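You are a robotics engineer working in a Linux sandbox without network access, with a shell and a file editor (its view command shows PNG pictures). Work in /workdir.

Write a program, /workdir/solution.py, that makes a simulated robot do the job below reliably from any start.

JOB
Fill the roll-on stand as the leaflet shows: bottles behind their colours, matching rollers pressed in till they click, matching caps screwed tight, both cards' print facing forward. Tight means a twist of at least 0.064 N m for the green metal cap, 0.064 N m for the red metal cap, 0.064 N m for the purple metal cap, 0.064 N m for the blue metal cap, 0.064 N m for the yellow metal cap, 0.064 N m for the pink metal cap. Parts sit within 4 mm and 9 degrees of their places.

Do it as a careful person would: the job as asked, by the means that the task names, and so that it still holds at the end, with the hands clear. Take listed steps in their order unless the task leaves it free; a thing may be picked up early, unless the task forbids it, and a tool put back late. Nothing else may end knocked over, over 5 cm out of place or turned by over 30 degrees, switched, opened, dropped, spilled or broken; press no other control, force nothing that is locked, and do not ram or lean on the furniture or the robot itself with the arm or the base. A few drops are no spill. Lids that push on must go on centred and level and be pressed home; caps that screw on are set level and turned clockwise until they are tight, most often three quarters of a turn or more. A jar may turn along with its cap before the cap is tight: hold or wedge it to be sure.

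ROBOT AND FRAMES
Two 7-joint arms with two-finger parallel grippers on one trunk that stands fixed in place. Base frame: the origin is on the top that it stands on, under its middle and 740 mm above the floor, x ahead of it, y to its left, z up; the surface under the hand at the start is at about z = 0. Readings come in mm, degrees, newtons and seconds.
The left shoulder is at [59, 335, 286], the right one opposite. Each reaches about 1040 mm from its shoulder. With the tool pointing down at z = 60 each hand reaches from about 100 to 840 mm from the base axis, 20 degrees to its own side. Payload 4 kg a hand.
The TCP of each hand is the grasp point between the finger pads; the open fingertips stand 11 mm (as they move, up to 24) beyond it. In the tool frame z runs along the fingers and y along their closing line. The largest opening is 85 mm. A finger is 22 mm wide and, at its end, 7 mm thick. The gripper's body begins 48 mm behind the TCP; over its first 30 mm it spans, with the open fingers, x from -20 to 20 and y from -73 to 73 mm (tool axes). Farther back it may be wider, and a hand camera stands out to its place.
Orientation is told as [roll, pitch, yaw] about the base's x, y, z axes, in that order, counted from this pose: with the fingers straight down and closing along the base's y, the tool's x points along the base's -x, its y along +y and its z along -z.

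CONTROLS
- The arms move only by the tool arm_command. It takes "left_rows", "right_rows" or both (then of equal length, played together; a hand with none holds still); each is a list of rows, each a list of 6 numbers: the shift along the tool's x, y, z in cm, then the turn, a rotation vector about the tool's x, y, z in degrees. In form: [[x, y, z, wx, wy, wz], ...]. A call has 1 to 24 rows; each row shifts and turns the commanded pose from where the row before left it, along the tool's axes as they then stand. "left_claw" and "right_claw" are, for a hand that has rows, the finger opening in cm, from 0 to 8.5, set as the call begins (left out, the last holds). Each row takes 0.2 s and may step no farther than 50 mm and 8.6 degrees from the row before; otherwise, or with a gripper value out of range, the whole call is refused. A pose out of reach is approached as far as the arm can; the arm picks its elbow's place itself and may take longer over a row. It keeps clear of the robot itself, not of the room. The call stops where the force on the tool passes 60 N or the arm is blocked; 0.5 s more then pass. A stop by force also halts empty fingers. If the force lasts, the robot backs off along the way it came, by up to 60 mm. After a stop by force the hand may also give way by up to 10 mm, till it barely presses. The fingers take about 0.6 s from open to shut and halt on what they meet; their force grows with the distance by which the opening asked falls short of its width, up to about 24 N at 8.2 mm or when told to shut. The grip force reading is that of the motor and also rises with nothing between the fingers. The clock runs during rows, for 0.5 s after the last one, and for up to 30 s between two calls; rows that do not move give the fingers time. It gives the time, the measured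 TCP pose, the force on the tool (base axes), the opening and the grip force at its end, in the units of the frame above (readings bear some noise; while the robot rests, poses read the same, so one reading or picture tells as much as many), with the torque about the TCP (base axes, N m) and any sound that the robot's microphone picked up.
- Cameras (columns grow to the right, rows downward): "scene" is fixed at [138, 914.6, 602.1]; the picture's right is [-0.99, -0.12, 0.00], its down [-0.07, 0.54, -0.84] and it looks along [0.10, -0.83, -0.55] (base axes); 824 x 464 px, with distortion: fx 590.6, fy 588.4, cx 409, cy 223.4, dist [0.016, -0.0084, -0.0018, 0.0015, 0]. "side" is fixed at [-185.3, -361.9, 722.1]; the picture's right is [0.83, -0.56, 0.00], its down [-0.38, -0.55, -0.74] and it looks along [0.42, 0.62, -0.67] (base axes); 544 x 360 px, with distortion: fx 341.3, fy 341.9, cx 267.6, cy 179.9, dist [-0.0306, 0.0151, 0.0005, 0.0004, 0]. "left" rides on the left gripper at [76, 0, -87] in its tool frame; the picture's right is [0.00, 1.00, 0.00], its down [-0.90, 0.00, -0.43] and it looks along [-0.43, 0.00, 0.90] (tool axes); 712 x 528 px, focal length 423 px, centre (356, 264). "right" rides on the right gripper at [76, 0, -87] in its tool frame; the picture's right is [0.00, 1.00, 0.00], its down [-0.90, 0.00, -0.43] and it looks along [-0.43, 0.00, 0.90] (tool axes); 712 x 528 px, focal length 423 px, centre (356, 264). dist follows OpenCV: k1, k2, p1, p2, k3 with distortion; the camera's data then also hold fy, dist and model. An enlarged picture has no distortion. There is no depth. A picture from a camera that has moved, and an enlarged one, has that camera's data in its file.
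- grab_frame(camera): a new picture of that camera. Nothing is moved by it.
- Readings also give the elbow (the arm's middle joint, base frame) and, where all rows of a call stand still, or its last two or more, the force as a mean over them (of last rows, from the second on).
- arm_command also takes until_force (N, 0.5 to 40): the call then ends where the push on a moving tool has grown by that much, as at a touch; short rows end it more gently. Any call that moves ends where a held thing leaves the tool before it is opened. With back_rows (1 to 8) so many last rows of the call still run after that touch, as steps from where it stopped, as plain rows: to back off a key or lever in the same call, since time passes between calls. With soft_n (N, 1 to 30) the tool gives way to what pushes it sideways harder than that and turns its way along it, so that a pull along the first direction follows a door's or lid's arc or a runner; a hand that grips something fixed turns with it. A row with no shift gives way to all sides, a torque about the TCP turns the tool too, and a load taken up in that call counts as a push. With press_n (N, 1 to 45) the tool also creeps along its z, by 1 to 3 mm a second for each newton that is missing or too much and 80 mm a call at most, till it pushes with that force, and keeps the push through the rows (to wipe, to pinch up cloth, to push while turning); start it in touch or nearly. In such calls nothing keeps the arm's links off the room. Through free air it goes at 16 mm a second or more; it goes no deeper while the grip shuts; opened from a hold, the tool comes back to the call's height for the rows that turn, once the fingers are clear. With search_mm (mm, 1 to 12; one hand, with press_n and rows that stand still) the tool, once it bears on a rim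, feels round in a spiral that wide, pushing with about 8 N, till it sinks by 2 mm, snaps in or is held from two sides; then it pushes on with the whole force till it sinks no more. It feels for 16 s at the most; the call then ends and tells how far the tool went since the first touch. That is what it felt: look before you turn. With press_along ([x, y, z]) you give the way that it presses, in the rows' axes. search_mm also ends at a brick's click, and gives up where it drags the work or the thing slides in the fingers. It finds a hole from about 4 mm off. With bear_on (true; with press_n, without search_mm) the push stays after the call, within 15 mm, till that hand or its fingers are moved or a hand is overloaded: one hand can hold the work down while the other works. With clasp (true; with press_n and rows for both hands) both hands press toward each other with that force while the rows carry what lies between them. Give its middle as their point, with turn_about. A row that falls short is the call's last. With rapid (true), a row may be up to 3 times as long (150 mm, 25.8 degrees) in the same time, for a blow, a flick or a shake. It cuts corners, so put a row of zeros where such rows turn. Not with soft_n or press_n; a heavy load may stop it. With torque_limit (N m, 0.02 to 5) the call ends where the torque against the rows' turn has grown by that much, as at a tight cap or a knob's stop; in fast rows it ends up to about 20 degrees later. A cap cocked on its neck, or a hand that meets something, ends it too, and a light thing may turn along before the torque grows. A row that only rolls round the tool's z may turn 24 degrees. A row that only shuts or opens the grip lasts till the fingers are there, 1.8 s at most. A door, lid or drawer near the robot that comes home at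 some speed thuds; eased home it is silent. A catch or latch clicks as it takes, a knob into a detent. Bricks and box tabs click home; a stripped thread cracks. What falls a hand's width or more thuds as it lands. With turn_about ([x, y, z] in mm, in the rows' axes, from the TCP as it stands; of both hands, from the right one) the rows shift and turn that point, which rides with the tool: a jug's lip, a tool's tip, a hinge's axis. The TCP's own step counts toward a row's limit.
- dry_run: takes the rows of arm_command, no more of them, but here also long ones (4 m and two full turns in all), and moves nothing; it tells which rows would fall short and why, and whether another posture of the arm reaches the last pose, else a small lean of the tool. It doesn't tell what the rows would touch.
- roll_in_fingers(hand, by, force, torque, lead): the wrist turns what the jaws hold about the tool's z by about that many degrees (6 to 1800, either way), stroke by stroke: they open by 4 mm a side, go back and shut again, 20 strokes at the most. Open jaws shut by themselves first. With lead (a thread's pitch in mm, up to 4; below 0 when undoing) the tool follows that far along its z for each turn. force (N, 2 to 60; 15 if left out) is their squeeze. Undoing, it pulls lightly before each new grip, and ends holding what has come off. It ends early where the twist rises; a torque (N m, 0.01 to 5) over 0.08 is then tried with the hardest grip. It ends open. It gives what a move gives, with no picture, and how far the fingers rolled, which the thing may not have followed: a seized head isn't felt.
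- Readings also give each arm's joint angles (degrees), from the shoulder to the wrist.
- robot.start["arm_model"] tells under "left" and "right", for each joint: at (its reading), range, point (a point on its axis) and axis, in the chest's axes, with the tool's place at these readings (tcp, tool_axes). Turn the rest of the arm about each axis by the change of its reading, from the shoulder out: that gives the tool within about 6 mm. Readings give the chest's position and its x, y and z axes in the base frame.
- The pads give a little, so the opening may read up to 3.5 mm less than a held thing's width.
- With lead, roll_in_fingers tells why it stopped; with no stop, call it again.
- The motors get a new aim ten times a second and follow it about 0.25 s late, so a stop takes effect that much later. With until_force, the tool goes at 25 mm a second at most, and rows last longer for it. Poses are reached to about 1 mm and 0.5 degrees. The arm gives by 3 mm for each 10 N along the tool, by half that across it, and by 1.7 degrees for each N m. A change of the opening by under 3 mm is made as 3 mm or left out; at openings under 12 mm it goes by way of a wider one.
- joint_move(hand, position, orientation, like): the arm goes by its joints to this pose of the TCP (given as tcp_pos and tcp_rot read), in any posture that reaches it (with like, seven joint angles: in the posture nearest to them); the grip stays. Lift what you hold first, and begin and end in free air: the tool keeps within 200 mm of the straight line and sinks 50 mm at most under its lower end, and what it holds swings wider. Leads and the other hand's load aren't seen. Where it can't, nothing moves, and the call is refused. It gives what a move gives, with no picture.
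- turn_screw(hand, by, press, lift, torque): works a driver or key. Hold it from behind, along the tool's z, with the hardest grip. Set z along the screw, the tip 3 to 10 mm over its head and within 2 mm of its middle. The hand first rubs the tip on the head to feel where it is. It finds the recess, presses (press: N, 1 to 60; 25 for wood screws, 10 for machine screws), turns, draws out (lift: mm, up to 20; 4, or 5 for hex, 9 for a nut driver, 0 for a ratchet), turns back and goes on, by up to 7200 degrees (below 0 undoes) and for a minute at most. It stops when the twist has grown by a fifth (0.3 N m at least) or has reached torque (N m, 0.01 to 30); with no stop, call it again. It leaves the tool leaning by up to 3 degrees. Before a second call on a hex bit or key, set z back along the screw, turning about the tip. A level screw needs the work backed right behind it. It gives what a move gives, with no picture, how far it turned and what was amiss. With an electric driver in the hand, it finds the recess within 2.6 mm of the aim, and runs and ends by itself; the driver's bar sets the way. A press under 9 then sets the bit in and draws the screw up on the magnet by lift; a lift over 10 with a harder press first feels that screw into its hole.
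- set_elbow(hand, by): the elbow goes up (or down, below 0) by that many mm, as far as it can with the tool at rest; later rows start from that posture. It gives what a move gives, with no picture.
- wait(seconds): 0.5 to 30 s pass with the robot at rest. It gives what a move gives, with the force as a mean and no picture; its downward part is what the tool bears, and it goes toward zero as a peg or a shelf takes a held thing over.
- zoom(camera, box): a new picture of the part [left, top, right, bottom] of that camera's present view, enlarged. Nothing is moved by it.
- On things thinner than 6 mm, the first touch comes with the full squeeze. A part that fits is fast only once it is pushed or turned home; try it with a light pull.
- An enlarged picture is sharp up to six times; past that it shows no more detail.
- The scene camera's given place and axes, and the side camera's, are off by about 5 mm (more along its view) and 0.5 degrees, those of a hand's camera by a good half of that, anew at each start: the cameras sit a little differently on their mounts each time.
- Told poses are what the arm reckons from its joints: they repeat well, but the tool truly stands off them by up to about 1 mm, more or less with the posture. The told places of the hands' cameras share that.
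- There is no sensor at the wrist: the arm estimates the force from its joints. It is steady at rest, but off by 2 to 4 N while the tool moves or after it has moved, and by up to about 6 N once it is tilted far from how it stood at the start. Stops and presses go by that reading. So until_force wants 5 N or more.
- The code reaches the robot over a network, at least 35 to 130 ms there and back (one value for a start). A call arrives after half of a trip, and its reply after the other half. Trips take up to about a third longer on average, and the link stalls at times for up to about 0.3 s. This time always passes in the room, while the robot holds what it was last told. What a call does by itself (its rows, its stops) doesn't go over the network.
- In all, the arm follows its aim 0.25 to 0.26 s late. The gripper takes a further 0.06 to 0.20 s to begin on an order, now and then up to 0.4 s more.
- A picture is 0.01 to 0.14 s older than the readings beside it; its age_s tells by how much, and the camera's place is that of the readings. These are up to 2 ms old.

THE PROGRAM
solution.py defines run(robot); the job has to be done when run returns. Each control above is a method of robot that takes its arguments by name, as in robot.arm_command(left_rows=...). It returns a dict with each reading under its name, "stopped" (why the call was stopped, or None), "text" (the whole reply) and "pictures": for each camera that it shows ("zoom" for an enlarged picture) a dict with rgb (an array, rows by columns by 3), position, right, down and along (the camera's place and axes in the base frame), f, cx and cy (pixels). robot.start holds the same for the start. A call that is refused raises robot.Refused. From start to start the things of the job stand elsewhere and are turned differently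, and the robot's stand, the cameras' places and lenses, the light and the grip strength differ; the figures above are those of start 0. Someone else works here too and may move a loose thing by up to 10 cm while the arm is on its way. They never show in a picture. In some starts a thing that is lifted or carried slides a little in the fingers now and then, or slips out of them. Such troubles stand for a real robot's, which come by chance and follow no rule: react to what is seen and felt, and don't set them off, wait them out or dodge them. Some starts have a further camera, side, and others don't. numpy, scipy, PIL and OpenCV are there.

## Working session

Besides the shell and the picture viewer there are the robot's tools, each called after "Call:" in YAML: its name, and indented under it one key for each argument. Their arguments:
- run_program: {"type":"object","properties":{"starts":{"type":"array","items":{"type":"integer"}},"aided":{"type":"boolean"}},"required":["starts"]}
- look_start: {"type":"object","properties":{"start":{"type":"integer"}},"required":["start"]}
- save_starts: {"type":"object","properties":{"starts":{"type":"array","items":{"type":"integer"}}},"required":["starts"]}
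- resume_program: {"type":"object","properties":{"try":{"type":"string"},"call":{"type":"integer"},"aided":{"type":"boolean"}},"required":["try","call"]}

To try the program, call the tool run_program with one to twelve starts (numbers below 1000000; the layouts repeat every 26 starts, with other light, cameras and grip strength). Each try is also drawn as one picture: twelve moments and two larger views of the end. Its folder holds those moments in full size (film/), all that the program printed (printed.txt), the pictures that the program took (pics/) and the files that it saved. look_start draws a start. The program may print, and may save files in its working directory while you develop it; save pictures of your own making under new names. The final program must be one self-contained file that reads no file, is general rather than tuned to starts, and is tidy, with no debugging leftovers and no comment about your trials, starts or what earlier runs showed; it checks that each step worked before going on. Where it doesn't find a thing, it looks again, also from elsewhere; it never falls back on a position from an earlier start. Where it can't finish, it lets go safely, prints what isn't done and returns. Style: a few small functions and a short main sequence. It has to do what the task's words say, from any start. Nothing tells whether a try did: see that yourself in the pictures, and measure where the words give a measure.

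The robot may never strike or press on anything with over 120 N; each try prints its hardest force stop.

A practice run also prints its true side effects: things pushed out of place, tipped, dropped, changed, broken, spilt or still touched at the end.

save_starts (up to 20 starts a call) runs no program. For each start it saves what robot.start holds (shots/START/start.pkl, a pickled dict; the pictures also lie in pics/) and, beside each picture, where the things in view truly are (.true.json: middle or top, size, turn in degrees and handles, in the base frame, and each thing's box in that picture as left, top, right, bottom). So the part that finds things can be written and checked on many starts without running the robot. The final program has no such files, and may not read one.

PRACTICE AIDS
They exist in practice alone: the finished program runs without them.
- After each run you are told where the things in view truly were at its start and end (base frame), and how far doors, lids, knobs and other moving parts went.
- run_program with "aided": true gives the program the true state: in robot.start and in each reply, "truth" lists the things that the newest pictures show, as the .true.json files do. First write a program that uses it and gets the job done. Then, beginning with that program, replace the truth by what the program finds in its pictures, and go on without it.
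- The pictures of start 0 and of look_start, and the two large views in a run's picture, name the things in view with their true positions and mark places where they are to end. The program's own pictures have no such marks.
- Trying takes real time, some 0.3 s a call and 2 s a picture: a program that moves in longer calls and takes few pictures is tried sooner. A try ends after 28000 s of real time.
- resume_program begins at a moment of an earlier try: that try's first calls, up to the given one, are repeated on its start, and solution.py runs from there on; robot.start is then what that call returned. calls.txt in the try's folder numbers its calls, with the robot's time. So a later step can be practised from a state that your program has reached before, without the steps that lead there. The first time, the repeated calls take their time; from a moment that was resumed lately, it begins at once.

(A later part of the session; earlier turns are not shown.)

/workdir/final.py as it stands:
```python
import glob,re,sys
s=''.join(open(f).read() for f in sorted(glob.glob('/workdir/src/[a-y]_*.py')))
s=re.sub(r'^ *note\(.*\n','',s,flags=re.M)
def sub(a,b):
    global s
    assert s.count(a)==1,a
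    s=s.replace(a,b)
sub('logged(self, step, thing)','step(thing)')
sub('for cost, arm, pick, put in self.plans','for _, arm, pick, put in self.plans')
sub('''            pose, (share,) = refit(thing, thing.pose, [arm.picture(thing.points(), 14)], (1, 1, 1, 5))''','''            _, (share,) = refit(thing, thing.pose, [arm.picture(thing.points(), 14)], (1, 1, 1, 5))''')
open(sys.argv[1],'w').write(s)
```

```bash
cd /workdir; python3 final.py /tmp/final.py; sed -n 1,420p /tmp/final.py
```

```text
"""Fills the roll-on stand: bottles, rollers, caps, then the two cards.

Lengths are in mm and angles in degrees. A pose is a 4x4 matrix in the base frame. A hand's pose
has the tool's axes and its origin at the fingertips. A part's pose has its origin at the part's
middle and its z along the axis that ends up pointing up.
"""
from dataclasses import dataclass
from itertools import chain, combinations, groupby, islice, pairwise, product

import cv2
import numpy as np
from numpy.linalg import inv, norm
from scipy.optimize import least_squares

# ---------------------------------------------------------------- geometry

UP = np.array([0.0, 0.0, 1.0])
DOWN = np.diag([-1.0, 1.0, -1.0, 1.0])


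def shift(x=0.0, y=0.0, z=0.0):
    pose = np.eye(4)
    pose[:3, 3] = x, y, z
    return pose


def turn(x=0.0, y=0.0, z=0.0):
    """The turn with this rotation vector."""
    pose = np.eye(4)
    pose[:3, :3] = cv2.Rodrigues(np.radians([x, y, z]))[0]
    return pose


def place(x, y, z, yaw=0.0, pitch=0.0):
    return shift(x, y, z) @ turn(z=yaw) @ turn(y=pitch)


def above(pose, height):
    return shift(z=height) @ pose


def nudged(pose, by, turned):
    """The pose shifted, and turned about its own origin, along the axes that it is given in."""
    return shift(*(pose[:3, 3] + by)) @ turned @ shift(*-pose[:3, 3]) @ pose


def swung(pose, angle):
    """The pose turned about the vertical through its origin."""
    return nudged(pose, 0, turn(z=angle))


def rotation_vector(pose):
    return np.degrees(cv2.Rodrigues(pose[:3, :3])[0].ravel())


def apply(pose, points):
    return np.asarray(points) @ pose[:3, :3].T + pose[:3, 3]


def wrap(angle):
    return (angle + 180) % 360 - 180


def bearing(vector):
    return np.degrees(np.arctan2(vector[1], vector[0]))


def heading(angle):
    return np.array([np.cos(np.radians(angle)), np.sin(np.radians(angle)), 0.0])


def cost_of(option):
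    return option[0]


def grid(*axes):
    return np.array(list(product(*axes)), float)


def balls(centres, radius):
    return np.c_[centres, np.broadcast_to(radius, len(centres))]


def box(width, depth, low, high):
    return grid((-width / 2, width / 2), (-depth / 2, depth / 2), (low, high))


def revolved(*rings):
    """Points on rings (radius, z) about the z axis."""
    return np.array([radius * heading(a) + z * UP for radius, z in rings for a in range(0, 360, 15)])


# ---------------------------------------------------------------- the things of the job

# For each colour: its hue, how far from that it may lie, and its least saturation.
HUES = {"green": (141, 22, 0.3), "red": (0, 10, 0.4), "purple": (274, 22, 0.36), "blue": (218, 20, 0.42),
        "yellow": (49, 8, 0.57), "pink": (335, 12, 0.3), "wood": (31, 11, 0.3)}
COLOURS = ("green", "red", "purple", "blue", "yellow", "pink")


@dataclass(eq=False)
class Kind:
    name: str
    pieces: np.ndarray  # convex sets of points that show in colour
    solid: np.ndarray  # balls that cover it
    rests: tuple = ()  # the heights and pitches at which it can rest on the table
    turns: int = 1  # in how many turns about its z it counts as the same
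    grips: list = ()  # hand poses in its frame
    width: float = 0
    length: float = 0
    depth: float = 0  # how far it goes into or over its seat

    def opening(self, grip):
        return self.length if abs(grip[2, 1]) > 0.7 else self.width


def pieces(*sets):
    return np.array([np.resize(points, (max(map(len, sets)), 3)) for points in sets])


def slab(width, depth, heights, radius):
    """Balls that fill a rectangle at each of the heights."""
    sides = [np.linspace(-1, 1, int(s / radius / 1.3) + 1) * max(s / 2 - 0.7 * radius, 0) for s in (width, depth)]
    return balls(grid(*sides, heights), radius)


def round_grips(radius, bite, middle, leans):
    """Grips from above and, for a part that lies, such that the fingers just clear the table."""
    grips = []
    for lean in leans:
        rise = max(0.6 + 11 * abs(heading(lean)[0]) - radius, -6) if abs(lean) > 30 else 0
        along = bite - rise * np.tan(np.radians(abs(lean))) if abs(lean) < 60 else middle
        grips.append(place(np.sign(lean) * rise, 0, along, 0, lean) @ DOWN)
    return grips


def end_grips(radius):
    """Grips on both ends of a part that lies, with the corners of the fingertips."""
    return [turn(x=side) @ shift(corner * (11 - 0.6 * radius), 0, 0.55 * radius) for side in (90, -90) for corner in (1, -1)]


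def card_grips(bite):
    """Grips on the faces of a card, by its upper edge."""
    return [place(x, 0, bite, yaw, lean) @ DOWN
            for x, yaw, lean in product((0, 16, -16, 30, -30), (0, 180), (0, 6, -6, 13, -13, 20, -20, 35))]


ASLANT, ACROSS = (-35, -45, -55), (-70, -90, -110, 70, 90, 110, 125, 140)
BAND_NORMALS = np.array([heading(corner + a) for corner in range(0, 360, 90) for a in (0.1, 30, 60, 89.9)] * 2)
BAND = 8.05 * np.sign(BAND_NORMALS) + 2.05 * BAND_NORMALS + np.repeat([-5.4 * UP, 15.4 * UP], 16, 0)
BOTTLE = Kind("bottle", pieces(BAND),
              balls(grid((0,), (0,), (-22, -9, 3, 14, 26)), (14, 14, 14, 14, 8)), ((33.5, 0), (10, 90)),
              4, round_grips(10, 4.5, 0, (0, 20, -20, 35) + ASLANT + ACROSS), 20, 67, 24)
ROLLER = Kind("roller", pieces(revolved((3.5, -9.9), (4.4, -8.5), (6, -3), (6, 5.4), (4.7, 6.9))),
              balls(grid((0,), (0,), (-4, 4)), 7), ((6.1, 90),),
              24, round_grips(6.1, -1, 2, ASLANT + ACROSS) + end_grips(6.1), 12.4, 20, 5)
CAP = Kind("cap", pieces(revolved((9.3, -15.1), (9.25, 13.7), (7.75, 15.1))),
           balls(grid((0,), (0,), (-7, 0, 6)), 11.3), ((15, 0), (9.5, 90)),
           24, round_grips(9.5, -3, 0, (0, 20, -20, 35) + ASLANT + ACROSS) + end_grips(9.5), 18.7, 30, 20)
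HEADER = Kind("card", (), slab(140, 2, range(-68, 70, 8), 7), grips=card_grips(59), width=2, depth=24)
PRICE = Kind("card", pieces(box(90, 2, -27, 27)), slab(90, 2, range(-20, 21, 8), 7),
             grips=card_grips(20), width=2, depth=24)
RACK = Kind("rack", pieces(box(104, 64, 18, 18)), slab(104, 64, (9,), 11), ((0, 0),))

# The holder's and the stand's frames lie on the table under their middles, y toward their backs.
HOLDER = Kind("holder", pieces(box(90, 2, 30, 59) - (0, 17, 0), box(160, 66, 0, 30)), slab(160, 66, (9, 21), 11), ((0, 0),))
STAND_TOP, PITCH = 32.0, 2.0
POCKETS = dict(zip(COLOURS, grid((26, -22), (-48, 0, 48))[:, ::-1]))
LABELS = np.array([grid((x - 17, x + 17), (y - 27, y - 15), (STAND_TOP,)) for x, y in POCKETS.values()])
STAND = Kind("stand", LABELS, slab(160, 136, (10, 22), 11))

# The leaflet's frame lies on the table under the middle of its lower edge, y toward the wall. Its
# solid takes in the wall. BESIDE is where the neighbours on either side may keep their things.
SHEET = turn(x=60)
PANEL = apply(SHEET, [np.vstack([box(26, 9, 0, 0), revolved((7, 0)) + (0, 15, 0)]) + (x, y, 0)
                      for y in (74, 37.5) for x in (88, 124.5, 161)])
LEAFLET = Kind("leaflet", PANEL, np.vstack([
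    balls(apply(SHEET, grid(range(-198, 199, 22), range(20, 300, 21), (-12,))), 19), balls([(0, 100225, 300)], 100000)]))
BESIDE = np.vstack([balls(apply(SHEET, grid(range(-600, -389, 30), range(10, 300, 30), (-12,))), 24),
                    balls(apply(SHEET, grid([*range(-900, -620, 55), *range(660, 900, 55)], range(0, 300, 55), (-20,))), 45),
                    balls(grid(range(-595, -414, 30), range(-275, -120, 30), (22,)), 24),
                    balls(grid(range(-800, -599, 50), (-235, -185, -135), (45,)), 45)])
WORKPLACE = np.array([(-470, -560), (520, 120)])
TABLE = np.array([(-800, -640), (800, 225)])


class Thing:
    """A thing and where it is: by itself, or on the thing that it stands in."""

    def __init__(self, kind, *colours, name=None, base=None, local=None, seat=None):
        self.kind, self.colours, self.name = kind, colours, name or f"{colours[0]} {kind.name}"
        self.base, self.local, self.seat, self.last_seen = base, local, seat, np.array([300.0, 0, 0])
        self.turned = 0.0  # how far a cap has been screwed on

    @property
    def pose(self):
        if self.base is None:
            return self.local
        return None if self.base.pose is None else self.base.pose @ self.local

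    def put(self, pose, base=None):
        self.base, self.local = base, pose if base is None else inv(base.pose) @ pose
        if pose is not None:
            self.last_seen = pose[:3, 3]

    def points(self):
        return apply(self.pose, self.kind.pieces)

    def solid(self, pose=None):
        return balls(apply(self.pose if pose is None else pose, self.kind.solid[:, :3]), self.kind.solid[:, 3])


# ---------------------------------------------------------------- pictures

DIRECTIONS = np.array([heading(a)[:2] for a in range(0, 360, 15)])


class Camera:
    """What is learnt about a camera: its colour cast and how far it sits off its told place."""

    def __init__(self, name, picture):
        self.name, self.f, self.size = name, picture["f"], np.array(picture["rgb"].shape[1::-1])
        pixels = picture["rgb"][::4, ::4].reshape(-1, 3).astype(float)
        top = pixels.max(1)
        grey = pixels[(np.ptp(pixels, axis=1) < 0.2 * top) & (top > 50) & (top < 245)]
        self.gains = np.median(grey.mean(1, keepdims=True) / grey, 0).astype(np.float32)
        self.offset = np.eye(4)


class View:
    """One picture, kept as the outlines of its coloured patches."""

    def __init__(self, camera, picture, slip=0.0):
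        self.camera, self.f = camera, picture["f"]
        self.centre, self.size = np.array([picture["cx"], picture["cy"]]), np.array(picture["rgb"].shape[1::-1])
        u, _, vt = np.linalg.svd(np.c_[picture["right"], picture["down"], picture["along"]])
        self.told = shift(*(picture["position"] - slip))
        self.told[:3, :3] = u @ vt
        smooth = cv2.GaussianBlur(picture["rgb"].astype(np.float32), (0, 0), 0.7)
        hue, saturation, value = cv2.split(cv2.cvtColor(smooth * camera.gains, cv2.COLOR_RGB2HSV))
        self.patches, self.value = {}, np.clip(value, 0, 255).astype(np.uint8)
        for colour, (middle, width, least) in HUES.items():
            mask = (np.abs(wrap(hue - middle)) < width) & (saturation > least) & (saturation * value > 18)
            found = cv2.findContours(mask.astype(np.uint8), cv2.RETR_EXTERNAL, cv2.CHAIN_APPROX_NONE)[0]
            self.patches[colour] = [c[:, 0] + 0.5 for c in found if cv2.contourArea(c) >= 4]

    @property
    def pose(self):
        return self.told @ self.camera.offset

    def project(self, points):
        pose = self.pose
        local = (points - pose[:3, 3]) @ pose[:3, :3]
        return local[..., :2] / np.maximum(local[..., 2:], 1.0) * self.f + self.centre

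    def lift(self, pixels, height):
        """Where the rays through these pixels come down to a height."""
        pose = self.pose
        rays = np.c_[(pixels - self.centre) / self.f, np.ones(len(pixels))] @ pose[:3, :3].T
        return pose[:3, 3] + rays * ((height - pose[2, 3]) / np.minimum(rays[:, 2], -0.02))[:, None]

    def spots(self, colour, height):
        """Middle and area of each patch of a colour, taken to lie level at a height."""
        spots = []
        for patch in self.patches[colour]:
            hull = cv2.convexHull(self.lift(patch, height)[:, :2].astype(np.float32))
            m = cv2.moments(hull)
            if m["m00"] > 0:
                spots.append((m["m10"] / m["m00"], m["m01"] / m["m00"], m["m00"]))
        return np.reshape(spots, (-1, 3))

    def outline(self, kind, pose):
        """A kind's pieces at a pose. Of a bottle's label only what faces the camera shows."""
        if kind is not BOTTLE:
            return apply(pose, kind.pieces)
        rays = apply(inv(pose), self.pose[:3, 3]) - BAND
        facing = (rays * BAND_NORMALS).sum(1) / norm(rays, axis=1)
        return apply(pose, [np.where(facing[:, None] > 0.03, BAND, BAND[facing.argmax()])])

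    def extents(self, shape):
        """How far each convex piece (a set of points) reaches in each direction of the picture."""
        return (self.project(shape) @ DIRECTIONS.T).max(1)

    def scale(self, shape):
        """Pixels per mm at the pieces."""
        return self.f / max((shape.mean((0, 1)) - self.told[:3, 3]) @ self.told[:3, 2], 1.0)

    def measure(self, shape, colours, slack):
        """The extents of the colours within slack of the pieces; NaN where they run on beyond."""
        seen = np.full((len(shape), len(DIRECTIONS)), np.nan)
        limits, speck = self.extents(shape) + slack * self.scale(shape) + 3, 12 * self.scale(shape) ** 2
        for i, colour in enumerate(colours):
            pixels = np.vstack([p for p in self.patches[colour] if cv2.contourArea(np.float32(p)) > speck] + [np.zeros((0, 2))])
            reach = pixels @ DIRECTIONS.T
            near = (reach <= limits[i]).all(1)
            if near.sum() >= 6:
                pixels, reach = pixels[near], reach[near]
                cut = (reach > limits[i] - 1.5).any(1) | (pixels < 2).any(1) | (pixels > self.size - 2).any(1)
                seen[i] = np.where(cut[reach.argmax(0)], np.nan, reach.max(0) + 0.5)
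        return seen

    def share(self, shape, colours, tolerance=0.8):
        """How much of the pieces' outline the picture bears out."""
        off = self.extents(shape) - self.measure(shape, colours, tolerance + 2)
        return np.mean(abs(np.nan_to_num(off, nan=1e9)) < tolerance * self.scale(shape) + 0.7)


def fit(shape, colours, guess, spread, views, slacks=(8, 3, 1.5)):
    """Fits shape(x, view), one convex piece per colour, to the outlines in the views.

    Returns x and, for each view, the share of the shape's outline that the picture bears out.
    """
    guess = x = np.array(guess, float)

    def costs(x, seen, tolerance):
        shapes = [shape(x, view) for view in views]
        off = np.nan_to_num([(view.extents(p) - s) / (tolerance * view.scale(p) + 0.7)
                             for view, p, s in zip(views, shapes, seen)]).ravel()
        return np.r_[np.sign(off) * np.sqrt(np.log1p(off ** 2)), (x - guess) / spread]

    for slack in slacks:
        seen = [view.measure(shape(x, view), colours, slack) for view in views]
        x = least_squares(costs, x, args=(seen, slack / 5), method="lm", xtol=1e-4, ftol=1e-4).x
    return x, np.array([view.share(shape(x, view), colours) for view in views])


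def refit(thing, pose, views, spread=(4, 4, 0.2, 10), slacks=(8, 3, 1.5)):
    """The pose, shifted and turned about the vertical, that fits the views, and their shares."""
    def moved(x):
        return nudged(pose, x[:3], turn(z=x[3]))

    x, shares = fit(lambda x, view: view.outline(thing.kind, moved(x)), thing.colours, np.zeros(4), spread, views, slacks)
    return moved(x), shares


def right_way_round(thing, pose, view):
    """A lying part's pose, end for end if the finer shape of its outline is better met so."""
    def misfit(pose):
        shape = view.outline(thing.kind, pose)
        off = (view.extents(shape) - view.measure(shape, thing.colours, 2)) / view.scale(shape)
        return np.minimum(abs(np.nan_to_num(off, nan=1)), 1).mean()

    fits = [refit(thing, pose @ turn(y=a), [view], (4, 4, 0.3, 10), (6, 2, 1)) for a in (0, 180)]
    return min(fits, key=lambda f: misfit(f[0]))


def find_pattern(marks, views):
    """The pose that lays six marks, one of each colour, on the patches of a view, and that view; or None."""
    best, found = 3.3, None
    for view in views:
        spots = [view.spots(colour, mark[2]) for colour, mark in zip(COLOURS, marks)]
        spots = [s[(s[:, 2] > 90) & (s[:, 2] < 1300), :2] for s in spots]
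        for i, j in combinations(range(6), 2):
            for a, b in product(spots[i], spots[j]):
                if abs(norm(a - b) - norm((marks[i] - marks[j])[:2])) < 6:
                    yaw = bearing(b - a) - bearing(marks[j] - marks[i])
                    turned = apply(turn(z=yaw), marks)[:, :2]
                    origin = (a + b - turned[i] - turned[j]) / 2
                    gaps = np.array([norm(s - m - origin, axis=1).min(initial=99) for s, m in zip(spots, turned)])
                    hits = np.maximum(1 - (gaps / 6) ** 2, 0).sum()
                    if hits > best:
                        best, found = hits, (place(*origin, 0, yaw), [view])
    return found


def find_by_colours(thing, views):
    """The pose of a thing that bears a piece of each colour, or None."""
    found = find_pattern(thing.kind.pieces.mean(1), views)
    return found and refit(thing, *found)[0]


def sightings(thing, views, allowed):
    """Poses at which the views show the thing, each with a score that takes two views to pass 0.6."""
    shape = thing.kind.pieces
    size = norm(np.ptp(shape[0], axis=0))
    for height, pitch in thing.kind.rests:
        middle = shift(*-(shape[0].min(0) + shape[0].max(0)) / 2)
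        level = height - (turn(y=pitch) @ middle)[2, 3]
        spots = [view.spots(thing.colours[0], level) for view in views]
        spots = [s[(s[:, 2] > size ** 2 / 14) & (s[:, 2] < size ** 2), :2] for s in spots]
        if thing.kind is BOTTLE:
            rays = [s - view.pose[:2, 3] for view, s in zip(views, spots)]
            spots = [s + 6 * r / norm(r, axis=1, keepdims=True) for s, r in zip(spots, rays)]
        tried, reach = [], 4 + size / 10
        for spot in np.vstack(spots):
            near = [(view, s[norm(s - spot, axis=1).argmin()]) for view, s in zip(views, spots)
                    if norm(s - spot, axis=1).min(initial=99) < reach]
            if allowed(spot) and all(norm(spot - other) > reach for other in tried):
                tried.append(spot)
                seen_by, centre = [view for view, _ in near], np.median([s for _, s in near], 0)
                poses = [place(*centre, level, yaw, pitch) @ middle for yaw in range(0, 360, 15)]
                pose = max(poses, key=lambda p: sum(view.share(view.outline(thing.kind, p), thing.colours, 2) for view in seen_by))
                pose, shares = refit(thing, pose, seen_by, slacks=(5, 2))
                yield np.sort(shares)[-2:].sum() / 2 + 0.03 * (shares > 0.6).sum(), pose


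# ---------------------------------------------------------------- one arm

TO_TCP = shift(z=-24)
MOUNT = shift(76.3, 0, -110.5) @ turn(y=-25.5) @ turn(z=90)
UPPER_ARM, FOREARM, HAND = 421.0, 314.5, 333.5
STILL = [0.0] * 6
NO_BALLS = np.zeros((0, 4))


def hand_boxes(opening):
    """The gripper as boxes (low corner, high corner) in the hand's frame, mirrored in y."""
    y = opening / 2
    return np.array([[(-11, y, -38), (11, y + 6.5, 0)], [(-7, y, -44), (7, y + 13, -6.5)],
                     [(-20, 0, -72), (20, y + 28, -44)], [(-20, 0, -110), (20, 69 + y / 7, -65)],
                     [(-53, 0, -146), (101, 18, -110)], [(35, 0, -194), (81, 42, -162)]], float)


def reach(rise, margin):
    """The radii between which the wrist can stand at a height over the shoulder, the upper arm leaning out."""
    nearest, farthest, upright = np.sqrt(np.maximum([254 ** 2 - rise ** 2, 723 ** 2 - rise ** 2, FOREARM ** 2 - (rise - 418) ** 2], 0))
    return max(nearest, upright + margin, 160), farthest


def links(shoulder, elbow, hand, play=20):
```

```bash
cd /workdir; ls runs/036_start112 | head -20; head -c 1500 runs/036_start112/printed.txt; echo; grep -n "open(" dev/an.py dev/hooks.py
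```

```text
calls.txt
film
film.png
found.pkl
log.txt
pics
printed.txt
solution.py
start.pkl
state1029.pkl
state1090.pkl
state1142.pkl
state1198.pkl
state1228.pkl
state124.pkl
state154.pkl
state187.pkl
state217.pkl
state249.pkl
state280.pkl
real 1862 cpu 98

dev/an.py:3:    L=open(f).read().split('\n'); c=lambda w:sum(w in l for l in L); step=''; ev=[]; low=0
dev/hooks.py:7:    def __init__(s, robot): s.r=robot; s.start=robot.start; s.t=0; s.n=0; s.t0=_t.time(); s.log=open('log.txt','w'); s.truth={}; s.last=None; s.Refused=robot.Refused
dev/hooks.py:24:    if 'arm_model' in robot.start and robot.start.get('time',0)<1: _pk.dump(robot.start,open('start.pkl','wb'))
dev/hooks.py:39:    _pk.dump(st,open(f or f'state{SPY.n}.pkl','wb')); note('call',SPY.n)
```

```bash
cd /workdir; sed -n 420,900p /tmp/final.py
```

```text
def links(shoulder, elbow, hand, play=20):
    """Balls along the upper arm, the forearm and the wrist, with play for the elbow to swing aside."""
    wrist, palm = apply(hand, [(0, 0, -HAND), (0, 0, -140)])
    lines = [((*shoulder, 50), (*elbow, 50 + play), 10), ((*elbow, 50 + play), (*wrist, 48), 8), ((*wrist, 42), (*palm, 42), 7)]
    return np.vstack([np.linspace(*line) for line in lines])[4:]


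class Arm:
    """Moves one arm and its camera, and keeps track of the pose that it was last sent to."""

    def __init__(self, robot, side):
        self.robot, self.side, self.sign = robot, side, 1 if side == "left" else -1
        self.shoulder = np.array([60.0, 330.0 * self.sign, 286.0])
        self.read(robot.start)
        self.aim, self.claw = self.pose, self.opening
        self.held, self.load, self.width = None, NO_BALLS, 0.0  # of the thing in the hand: pose, balls and width
        self.model = {key: np.array(value) for key, value in robot.start["arm_model"][side].items()}
        picture = robot.start["pictures"][side]
        self.camera = Camera(side, picture)
        self.slip = picture["position"] - (self.pose @ MOUNT)[:3, 3]

    def read(self, reply):
        roll, pitch, yaw = reply[f"{self.side}_tcp_rot"]
        self.pose = place(*reply[f"{self.side}_tcp_pos"], yaw, pitch) @ turn(x=roll) @ DOWN @ inv(TO_TCP)
        self.opening = reply[f"{self.side}_opening"]
        self.joints = reply[f"{self.side}_joint angles"]
        self.elbow = np.array(reply[f"{self.side}_elbow"], float)
        self.text = reply["text"]

    def elbow_for(self, hand):
        """The elbow's highest place for a pose of the hand, or None if that is out of reach."""
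        line = apply(hand, (0, 0, -HAND)) - self.shoulder
        span, (nearest, farthest) = norm(line), reach(line[2], 10)
        if not nearest - 2 < norm(line[:2]) < farthest + 2:
            return None
        along, line = (UPPER_ARM ** 2 - FOREARM ** 2 + span ** 2) / (2 * span), line / span
        across = UP - line * line[2]
        elbow = along * line + np.sqrt(UPPER_ARM ** 2 - along ** 2) * across / norm(across)
        forearm, side = (span * line - elbow) / FOREARM, heading(bearing(line) + 90)
        ahead, aside, inward = np.array([forearm, side, np.cross(side, forearm)]) @ hand[:3, 2]
        return self.shoulder + elbow if ahead > -0.36 and inward > max(0.25 - aside ** 2, -0.25) else None

    def twist(self, hand):
        """The last joint's angle at a pose: the tool's spin, and what a sideways lean adds to that."""
        hinge = np.cross(apply(hand, (0, 0, -HAND)) - self.elbow_for(hand), hand[:3, 2]) @ hand[:3, :3]
        spin = self.posture(hand)[5]
        return spin + wrap(bearing(hinge) + 90 - spin)

    def skeleton(self, joints):
        """A point on each joint's axis and the TCP, and the axes."""
        pose, points, axes = shift(z=self.shoulder[2]), [], []
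        for point, axis, angle in zip(self.model["point"], self.model["axis"], joints - self.model["at"]):
            points.append(apply(pose, point))
            axes.append(pose[:3, :3] @ axis)
            pose = pose @ shift(*point) @ turn(*axis * angle) @ shift(*-point)
        return np.array(points + [apply(pose, self.model["tcp"])]), np.array(axes)

    def elbows_along(self, path):
        """Where the elbow goes on a path, given that the joints share each step with the least motion."""
        joints = np.array(self.joints, float)
        points, axes = self.skeleton(joints)
        for a, b in pairwise(pose @ TO_TCP for pose in [self.aim] + path):
            for _ in range(5):
                jacobian = np.c_[np.cross(axes, points[7] - points[:7]) * np.pi / 180, axes].T
                joints += np.linalg.pinv(jacobian) @ np.r_[(b - a)[:3, 3], rotation_vector(b @ inv(a))] / 5
                points, axes = self.skeleton(joints)
            yield points[3]

    def body(self, hand=None):
        """Balls over the moving parts of the arm, as it stands or with the hand at a pose."""
        hand, elbow, play = (self.pose, self.elbow, 0) if hand is None else (hand, self.elbow_for(hand), 20)
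        gripper = balls(apply(hand, [(0, 0, -25), (0, 0, -88), (80, 0, -125), (58, 0, -178)]), [40, 80, 32, 50])
        return gripper if elbow is None else np.vstack([links(self.shoulder, elbow, hand, play), gripper])

    def posture(self, hand=None):
        """The wrist's bearing and radius, the tips' height, the tool's lean (2) and its spin."""
        pose = self.aim if hand is None else hand
        wrist, axis = apply(pose, (0, 0, -HAND)) - self.shoulder, np.cross(-UP, pose[:3, 2])
        lean = axis / max(norm(axis), 1e-9) * np.degrees(np.arctan2(norm(axis), -pose[2, 2]))
        spin = wrap(bearing((turn(*-lean) @ pose)[:3, 0]) - bearing(wrist))
        if hand is None:
            spin += 360 * round((-self.sign * self.joints[6] - spin) / 360)
        return np.array([bearing(wrist), norm(wrist[:2]), pose[2, 3], lean[0], lean[1], spin])

    def hand_at(self, around, radius, height, lean_x, lean_y, spin):
        """The pose for a posture, with the radius brought within reach."""
        hand = turn(lean_x, lean_y) @ turn(z=around + spin + 180) @ DOWN
        radius = np.clip(radius, *reach(height - HAND * hand[2, 2] - self.shoulder[2], 45))
        hand[:3, 3] = self.shoulder + radius * heading(around) + HAND * hand[:3, 2]
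        hand[2, 3] = height
        return hand

    def effort(self, a, b):
        """About how many rows lie between two postures."""
        d = b - a
        way = norm([np.radians(d[0]) * (a[1] + b[1]) / 2, d[1], d[2]]) + 5 * norm(d[3:5])
        return max(way / 42, norm([d[3], d[4], d[0] + d[5]]) / 8.2)

    def glide(self, a, b):
        """Poses from one posture to another, the wrist going straight where its column lets it."""
        poses, arc = [], min(abs(b[0] - a[0]) / 180, 0.95)
        for t in np.linspace(0, 1, int(self.effort(a, b)) + 2)[1:]:
            now = a + (b - a) * t
            now[1] = np.sinc(arc) / ((1 - t) * np.sinc(arc * (1 - t)) / a[1] + t * np.sinc(arc * t) / b[1])
            poses.append(self.hand_at(*now))
        return poses

    def rows(self, path, longest=48.0, widest=8.5):
        rows, last = [], self.aim @ TO_TCP
        for pose in path:
            step, last = inv(last) @ pose @ TO_TCP, pose @ TO_TCP
            move, spin = step[:3, 3], rotation_vector(step)
            only_rolls = norm(move) + norm(spin[:2]) < 1e-4
            count = int(max(norm(move) / longest, norm(spin) / (max(widest, 21) if only_rolls else widest))) + 1
            for _ in range(count):
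                rows.append(np.round([*(move / count / 10), *(spin / count)], 5).tolist())
                move = move @ turn(*spin / count)[:3, :3]
        return rows

    def call(self, control, **arguments):
        """Makes a call that moves the arm; False if it is refused or stopped."""
        try:
            reply = control(**arguments)
        except self.robot.Refused:
            return False
        self.read(reply)
        return not reply["stopped"] and "out of reach" not in self.text

    def can_follow(self, path):
        corners = path[::-1][::len(path) // 24 + 1][::-1]
        try:
            return "fall short" not in self.robot.dry_run(**{f"{self.side}_rows": self.rows(corners, 4000, 180)})["text"]
        except self.robot.Refused:
            return False

    def play(self, path, claw=None, rest=0, **options):
        """Goes through the poses; False if the arm was stopped on the way."""
        rows = self.rows(path) + [STILL] * rest
        if claw is not None:
            self.claw, options[f"{self.side}_claw"] = claw, claw / 10
        done = all(self.call(self.robot.arm_command, **{f"{self.side}_rows": rows[i:i + 24]}, **options)
                   for i in range(0, len(rows), 24))
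        self.aim = path[-1] if done else self.pose
        return done

    def grip(self, claw):
        self.play([self.aim], claw, rest=1)

    def holds(self):
        return abs(self.opening - self.width) < min(self.width - 0.9, 3)

    def roll(self, by, torque):
        """Turns a cap clockwise along its thread; gives whether the twist rose to the torque."""
        self.call(self.robot.roll_in_fingers, hand=self.side, by=by, force=24, torque=torque, lead=PITCH)
        self.aim, self.claw = self.pose, self.opening
        return "rose to the torque" in self.text

    def move(self, path, claw=None, **options):
        """Goes through free air, and learns from where the hand ends how far its aim is off."""
        arrived = self.play(path, claw, rest=1, **options)
        error = inv(self.aim) @ self.pose
        self.aim = self.aim @ shift(*0.6 * error[:3, 3]) @ turn(*0.6 * rotation_vector(error))
        return arrived

    def settle(self, hand):
        for _ in range(3):
            if norm((self.pose - hand)[:2, 3]) < 0.6 and abs((self.pose - hand)[2, 3]) < 1.0:
                break
            self.move([hand])

    def straighten(self):
        """Lifts the hand and brings the arm into the plain posture, elbow up, that all paths count on."""
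        self.move([above(self.pose, max(345 - self.pose[2, 3], 0))])
        around, radius, height, _, _, spin = self.posture()
        spin = np.clip(spin, -150, 150)
        tcp = self.hand_at(around, radius, height, 0, 0, spin) @ TO_TCP
        self.call(self.robot.joint_move, hand=self.side, position=tcp[:3, 3].tolist(), orientation=[0, 0, bearing(-tcp[:3, 0])],
                  like=[-self.sign * around, 20, 0, 85, 0, 80, -self.sign * spin])
        self.aim = self.pose
        self.raise_elbow(25)

    def raise_elbow(self, beyond=70):
        best = self.elbow_for(self.pose)
        if best is not None and norm(best - self.elbow) > beyond:
            self.call(self.robot.set_elbow, hand=self.side, by=300)

    def zoom(self, low, high):
        picture = self.robot.zoom(camera=self.side, box=np.rint([*low, *high]).astype(int).tolist())["pictures"]["zoom"]
        self.slip = 0.85 * self.slip + 0.15 * (picture["position"] - (self.pose @ MOUNT)[:3, 3])
        return picture

    def picture(self, points, margin):
        """A view from the hand's camera, enlarged around the points."""
        local = apply(inv(self.pose @ MOUNT), np.reshape(points, (-1, 3)))
        size, pixels = self.camera.size, local[:, :2] / local[:, 2:] * self.camera.f
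        span = np.ptp(pixels, axis=0) + 2 * margin * self.camera.f / local[:, 2].mean()
        half = size / 2 * np.clip((span / size).max(), 1 / 6, 1)
        middle = np.clip((pixels.min(0) + pixels.max(0) + size) / 2, half, size - half)
        return View(self.camera, self.zoom(middle - half, middle + half), self.slip)

    def panorama(self):
        """All that the hand's camera sees, put together from four enlarged quarters."""
        half = self.camera.size // 2
        quarters = [[self.zoom(half * (i, j), half * (i + 1, j + 1)) for i in (0, 1)] for j in (0, 1)]
        whole = np.vstack([np.hstack([quarter["rgb"] for quarter in row]) for row in quarters])
        return View(self.camera, dict(quarters[0][0], rgb=whole), self.slip)


# ---------------------------------------------------------------- both arms among the obstacles

ROBOT = np.vstack([balls(grid((60,), (-330, 330), range(10, 330, 20)), 50),
                   balls([(0, 0, 10), (0, 0, 30), (0, 0, 55), (-80, 0, 98)], [50, 48, 42, 36]),
                   balls(grid(range(-100, 61, 16), (-14, 14), (86,)), 21),
                   balls(np.linspace((0, 0, 100), (-160, 0, 750), 30), 26)])
PARKED = [(290, 200), (370, 340), (470, 340)]  # the wrist's radius and the tips' height of an arm that waits


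def gap(some, others):
    distances = norm(some[:, None, :3] - others[:, :3], axis=2) - some[:, 3:] - others[:, 3]
    return distances.min(initial=999.0)


class Cell:
    """Plans and makes the moves of both arms among what is known to be in the way."""

    def __init__(self, robot, things):
        self.arms, self.things = [Arm(robot, "right"), Arm(robot, "left")], things
        self.ready, self.floor, self.fixed = self.arms, 0.0, ROBOT

    def solids(self, *left_out):
        return np.vstack([self.fixed] + [t.solid() for t in self.things if t.pose is not None and t not in left_out])

    def clearance(self, arm, hand, opening, solids, load=NO_BALLS):
        """How far the arm stays from the solids at a pose; load is balls in the hand's frame."""
        elbow, boxes = arm.elbow_for(hand), hand_boxes(opening)
        middles, halves = boxes.mean(1), (boxes[:, 1] - boxes[:, 0]) / 2
        lowest = hand[2, 3] + middles @ np.r_[hand[2, 0], -abs(hand[2, 1]), hand[2, 2]] - halves @ abs(hand[2, :3])
        if elbow is None or (lowest < self.floor + np.array([0, 0, 5, 5, 5, 5])).any():
            return -999.0
        local = apply(inv(hand), solids[:, :3])
        near = norm(local + (0, 0, 90), axis=1) - solids[:, 3] < 290
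        local, radii = local[near], solids[near, 3]
        mirrored = np.c_[local[:, 0], abs(local[:, 1]), local[:, 2]]
        outside = norm(np.maximum(abs(mirrored[:, None] - middles) - halves, 0), axis=2).min(1) - radii
        arm_balls = links(arm.shoulder, elbow, hand)
        tall = solids[solids[:, 2] + solids[:, 3] > arm_balls[:, 2].min() - 70]
        return min(outside.min(initial=999.0), gap(arm_balls, tall), gap(load, balls(local, radii)))

    def ways(self, arm, start, goal):
        """Ways from a posture to a pose, the low and plain ones first."""
        here, end = arm.hand_at(*start), arm.posture(goal)
        lowest = 0 if norm((goal - here)[:2, 3]) < 40 else 120
        for back, lean, height, radius in product((0, 90), (1, 0), (lowest, 155, 200, 260, 330, 400), (999, 520, 300)):
            out, into = np.r_[arm.posture(here @ shift(z=-back))[:5], start[5]], arm.posture(goal @ shift(z=-back))
            vias = [np.r_[p[0], min(p[1], radius), max(p[2], height), p[3:5] * lean, p[5]] for p in (out, into)]
            stops = pairwise([start, out, *vias, into, end])
            yield [pose for a, b in stops if norm(b - a) > 1 for pose in arm.glide(a, b)][:-1] + [goal]

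    def route(self, arm, goal, opening, solids, load=NO_BALLS, start=None):
        """The lowest clear way to a pose, as a list of poses, or None."""
        start, known = arm.posture(start), {}

        def room(pose):
            if (key := pose.round(2).tobytes()) not in known:
                known[key] = self.clearance(arm, pose, opening, solids, load)
            return known[key]

        first, last = room(arm.hand_at(*start)), room(goal)
        for path in self.ways(arm, start, goal) if last > 1.5 else ():
            if all(room(pose) >= min(14, last, max(first, min(first + 6 * (i - 2), 2))) - 1 for i, pose in enumerate(path)):
                return path
        return None

    def other(self, arm):
        return self.arms[1 - self.arms.index(arm)]

    def make_way(self, arm, busy, wanted=30):
        """Takes the arm away from the balls in busy, if it is nearer than wanted; False if it stays among them."""
        room, now = gap(arm.body(), busy), arm.posture()
        if room > wanted or self.floor > 300:
            return True
        solids, opening, options = np.vstack([self.solids(), self.other(arm).body()]), max(arm.claw, arm.opening), []
        for around, (radius, height), spin in product(range(-50, 151, 20), PARKED, (np.clip(now[5], -120, 120), 0)):
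            posture = np.array([around * arm.sign, radius, max(height, self.floor + 25), 0, 0, spin])
            hand = arm.hand_at(*posture)
            gained = gap(arm.body(hand), busy)
            if gained > min(room - 30, wanted) and self.clearance(arm, hand, opening, solids, arm.load) > 5:
                options.append((arm.effort(now, posture) + radius / 20 - min(gained, wanted + 70), hand))
        for _, hand in sorted(options, key=cost_of)[::3]:
            path = self.route(arm, hand, opening, solids, arm.load)
            if path and arm.can_follow(path) and self.follow(arm, path):
                break
        return gap(arm.body(), busy) > -10

    def follow(self, arm, path, claw=None):
        """Goes along a path, and lifts the elbow again before the tool's turning draws it far aside."""
        solids = np.vstack([self.solids(), self.other(arm).body()])
        while path:
            count = 0
            for pose, elbow in zip(path, arm.elbows_along(path)):
                planned = arm.elbow_for(pose)
                aside = 0 if planned is None else norm(elbow - planned)
                if aside > 170 or (aside > 25 and gap(links(arm.shoulder, elbow, pose, 45)[:14], solids) < 25):
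                    break
                count += 1
            arrived, path = arm.move(path[:max(count, 1)], claw), path[max(count, 1):]
            arm.raise_elbow(70 if arrived and not path else 15)
            if not arrived:
                return False
        return True

    def travel(self, arm, goal, claw=None, then=()):
        """Goes to a pose, if the arm can get there and go on through the poses in then. The other arm makes way."""
        other = self.other(arm)
        for _ in range(2):
            path = self.route(arm, goal, max(arm.claw, arm.opening) if claw is None else claw, self.solids(), arm.load)
            if path is None:
                break
            if self.make_way(other, np.vstack([arm.body(pose) for pose in [*path, *then][::-2]])):
                return arm.can_follow([*path, *then]) and self.follow(arm, path, claw)
            self.make_way(arm, other.body(), 200)
        return False

    def withdraw(self):
        """Takes both hands up and away from the work."""
        for arm in self.arms:
            around, radius, height, _, _, spin = arm.posture()
            self.travel(arm, arm.hand_at(around, min(radius, 380), max(height, 300), 0, 0, np.clip(spin, -120, 120)))

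    def in_sight(self, eye, target, solids):
        solids = solids[(solids[:, 3] < 200) & (norm(solids[:, :3] - target, axis=1) > 22)]
        line = eye - target
        along = np.clip((solids[:, :3] - target) @ line / (line @ line), 0, 1)
        return (norm(solids[:, :3] - target - along[:, None] * line, axis=1) - solids[:, 3]).min() > 7

    def viewpoints(self, arm, points, distance, slant, side):
        """Poses from which the arm's camera takes in the points, each with its cost."""
        target, now = points.mean(0), arm.posture()
        for around, askew, tilt, steeper in product(range(0, 360, 30), (0, -50, 50), (0, -22, 22), (0, -10, 14)):
            hand = place(0, 0, 0, around + 180 + askew, tilt) @ DOWN
            eye = target + distance * place(0, 0, 0, around, slant + steeper)[:3, 2]
            hand[:3, 3] = eye - hand[:3, :3] @ MOUNT[:3, 3]
            local = apply(inv(hand @ MOUNT), points)
            u, v = (local[:, :2] / local[:, 2:]).T
            if abs(u).max() < 0.76 and -0.56 < v.min() and v.max() < 0.13 and arm.elbow_for(hand) is not None:
                posture = arm.posture(hand)
                cost = arm.effort(now, posture) + abs(askew) / 12 + abs(tilt) / 4 + abs(steeper) / 3
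                if abs(posture[5]) < 145:
                    yield cost + (0 if side is None else abs(wrap(around - side)) / 3), arm, hand

    def face(self, points, distance, arms=None, slant=28, side=None, through=()):
        """Brings a camera to where it sees the points from about that far; gives its arm, or None."""
        points, solids = np.reshape(points, (-1, 3)), self.solids()
        for farther in (1, 1.4, 2):
            options = [o for arm in arms or self.ready for o in self.viewpoints(arm, points, distance * farther, slant, side)]
            tries = 0
            for _, arm, hand in sorted(options, key=cost_of):
                if (tries < 6 and self.in_sight((hand @ MOUNT)[:3, 3], points.mean(0), self.solids(*through))
                        and self.clearance(arm, hand, max(arm.claw, arm.opening), solids, arm.load) > 14):
                    tries += 1
                    if self.travel(arm, hand):
                        return arm
        return None


# ---------------------------------------------------------------- finding the things

# Spots of the workplace in the leaflet's frame, each with the side from which it is looked at.
OVERVIEW = [(270, -130, -90), (20, -130, -90), (-230, -110, -90), (-230, -300, 60), (20, -330, 90), (270, -320, 120)]
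CLOSER = [(x, y, side + x / 3) for side in (0, 180) for x, y in grid(range(-300, 401, 175), (-90, -340))]
FARTHER = [(340, 120, -100), (-320, 120, -80), (580, -120, -160), (580, -380, 170), (-540, -120, -20), (-540, -380, 10),
           (250, -540, 90), (-200, -540, 90), (600, 120, -130), (-600, 120, -50)]


class Scene(Cell):
    """Finds the things of the job and keeps track of them."""

    def __init__(self, robot):
        self.stand = Thing(STAND, *COLOURS, name="stand")
        self.leaflet = Thing(LEAFLET, *COLOURS, name="leaflet")
        self.holder = Thing(HOLDER, "yellow", "wood", name="card holder")
        self.bottles, self.rollers, self.caps = (
            [Thing(kind, colour, seat=shift(*POCKETS[colour], height)) for colour in COLOURS]
            for kind, height in ((BOTTLE, 41.5), (ROLLER, 80), (CAP, 83)))
        self.cards = [Thing(HEADER, name="header card", base=self.holder, local=shift(0, 17, 80), seat=shift(0, 55.5, 83)),
                      Thing(PRICE, "yellow", name="price card", base=self.holder, local=shift(0, -17, 32), seat=shift(0, -60, 35))]
        self.parts = self.bottles + self.rollers + self.caps
        self.loose = [self.holder, Thing(RACK, "wood")] + self.parts
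        super().__init__(robot, [self.stand, self.leaflet] + self.loose + self.cards)
        self.first_views = [View(Camera(name, p), p) for name, p in robot.start["pictures"].items()]

    def may_lie_at(self, spot, area):
        """Whether a spot is in an area of the table, and neither under the leaflet nor on the stand."""
        bench, stand = (apply(inv(thing.pose), (*spot, 0))[:2] for thing in (self.leaflet, self.stand))
        inside = (area[0] < bench).all() and (bench < area[1]).all()
        return inside and (bench[1] < 0 or abs(bench[0]) > 210) and (abs(stand) > (80, 68)).any()

    def views_of(self, spots, distance):
        for x, y, side in spots:
            arm = self.face((x, y, 0), distance, slant=40, side=side)
            if arm:
                yield arm.panorama()

    def on_bench(self, spots):
        pose = self.leaflet.pose
        return [(*apply(pose, (x, y, 0))[:2], side + bearing(pose[:3, 0])) for x, y, side in spots]

    def mind_neighbours(self):
        """Keeps out of the neighbours' room, except close round the things found in the workplace."""
        beside = balls(apply(self.leaflet.pose, BESIDE[:, :3]), BESIDE[:, 3])
        ours = np.vstack([NO_BALLS] + [thing.solid() for thing in self.loose if thing.pose is not None]) * (1, 1, 0, 1)
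        self.fixed = np.vstack([ROBOT] + [ball for ball in beside if gap(ours, ball[None] * (1, 1, 0, 1)) > 25])

    def find_furniture(self):
        """Finds the stand and the leaflet, looking round from high up if need be."""
        self.floor, views = 315, self.first_views
        for arm in self.arms:
            arm.straighten()
        more = self.views_of(grid((300, 450), (0, -400, 300), (180,)), 600)
        while views:
            for thing in (self.stand, self.leaflet):
                if thing.pose is None:
                    thing.put(find_by_colours(thing, views))
            if self.stand.pose is not None and self.leaflet.pose is not None:
                return True
            views = list(islice(more, 1))
        return False

    def calibrate(self, arm):
        """Finds how the camera sits on the hand, by rolling the hand round above the stand's labels."""
        middle = self.stand.pose[:3, 3] + STAND_TOP * UP
        for tilt in (0, 20, -20, 35):
            axis = place(*middle, bearing(arm.shoulder - middle), tilt)
            poses = [axis @ place(0, 0, height, spin) @ DOWN for height, spin in
                     ((180, -110), (180, 0), (180, 110), (85, 110), (85, 0), (85, -110))]
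            if all(arm.elbow_for(pose) is not None for pose in poses):
                break
        views = [arm.picture(self.stand.points(), 12) for pose in poses if self.travel(arm, pose)]
        stand = find_by_colours(self.stand, views[-1:])
        if len(views) < 4 or stand is None:
            return False

        def shape(x, view):
            sag = x[9:].reshape(-1, 3)[views.index(view)]
            remount = view.pose @ inv(shift(*x[3:6]) @ turn(*x[6:9])) @ inv(view.pose)
            return apply(remount @ shift(*sag) @ stand @ place(x[0], x[1], 0, x[2]), LABELS)

        spread = [9, 9, 9, 3, 3, 3, 0.5, 0.5, 0.5] + [0.15] * 3 * len(views)
        x, shares = fit(shape, COLOURS, np.zeros(len(spread)), spread, views, (14, 6, 3, 1.5))
        self.stand.put(stand @ place(x[0], x[1], 0, x[2]))
        if shares.min() > 0.4:
            arm.camera.offset = arm.camera.offset @ shift(*x[3:6]) @ turn(*x[6:9])
        return shares.min() > 0.4

    def locate(self, thing, views, more, area=WORKPLACE, leniency=0.0):
        """Finds a thing in the views; looks closer at what might be it, and takes more views."""
        checked = []
        while True:
            found = sorted(sightings(thing, views, lambda spot: self.may_lie_at(spot, area)), key=lambda f: -f[0])
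            if found and found[0][0] + leniency > (0.6 if thing is self.holder else 0.75):
                thing.put(found[0][1])
                return True
            doubtful = [pose for score, pose in found if score > 0.25 and len(checked) < 6
                        and sum(norm(pose[:2, 3] - spot) < 25 for spot in checked) < 2]
            if doubtful:
                pose = doubtful[0]
                checked.append(pose[:2, 3])
                side = bearing(-pose[:3, 1]) + 60 * (len(checked) % 2) - 30
                arm = self.face(apply(pose, thing.kind.pieces), 280, slant=36, side=side, through=[self.holder] + self.cards)
                views += [arm.picture(apply(pose, thing.kind.pieces), 40)] if arm else []
            elif fresh := list(islice(more, 1)):
                views += fresh
            else:
                return False

    def survey(self):
        if not self.find_furniture():
            return False
        self.floor = 175
        self.mind_neighbours()
        views = list(self.views_of(self.on_bench(OVERVIEW), 450))
```

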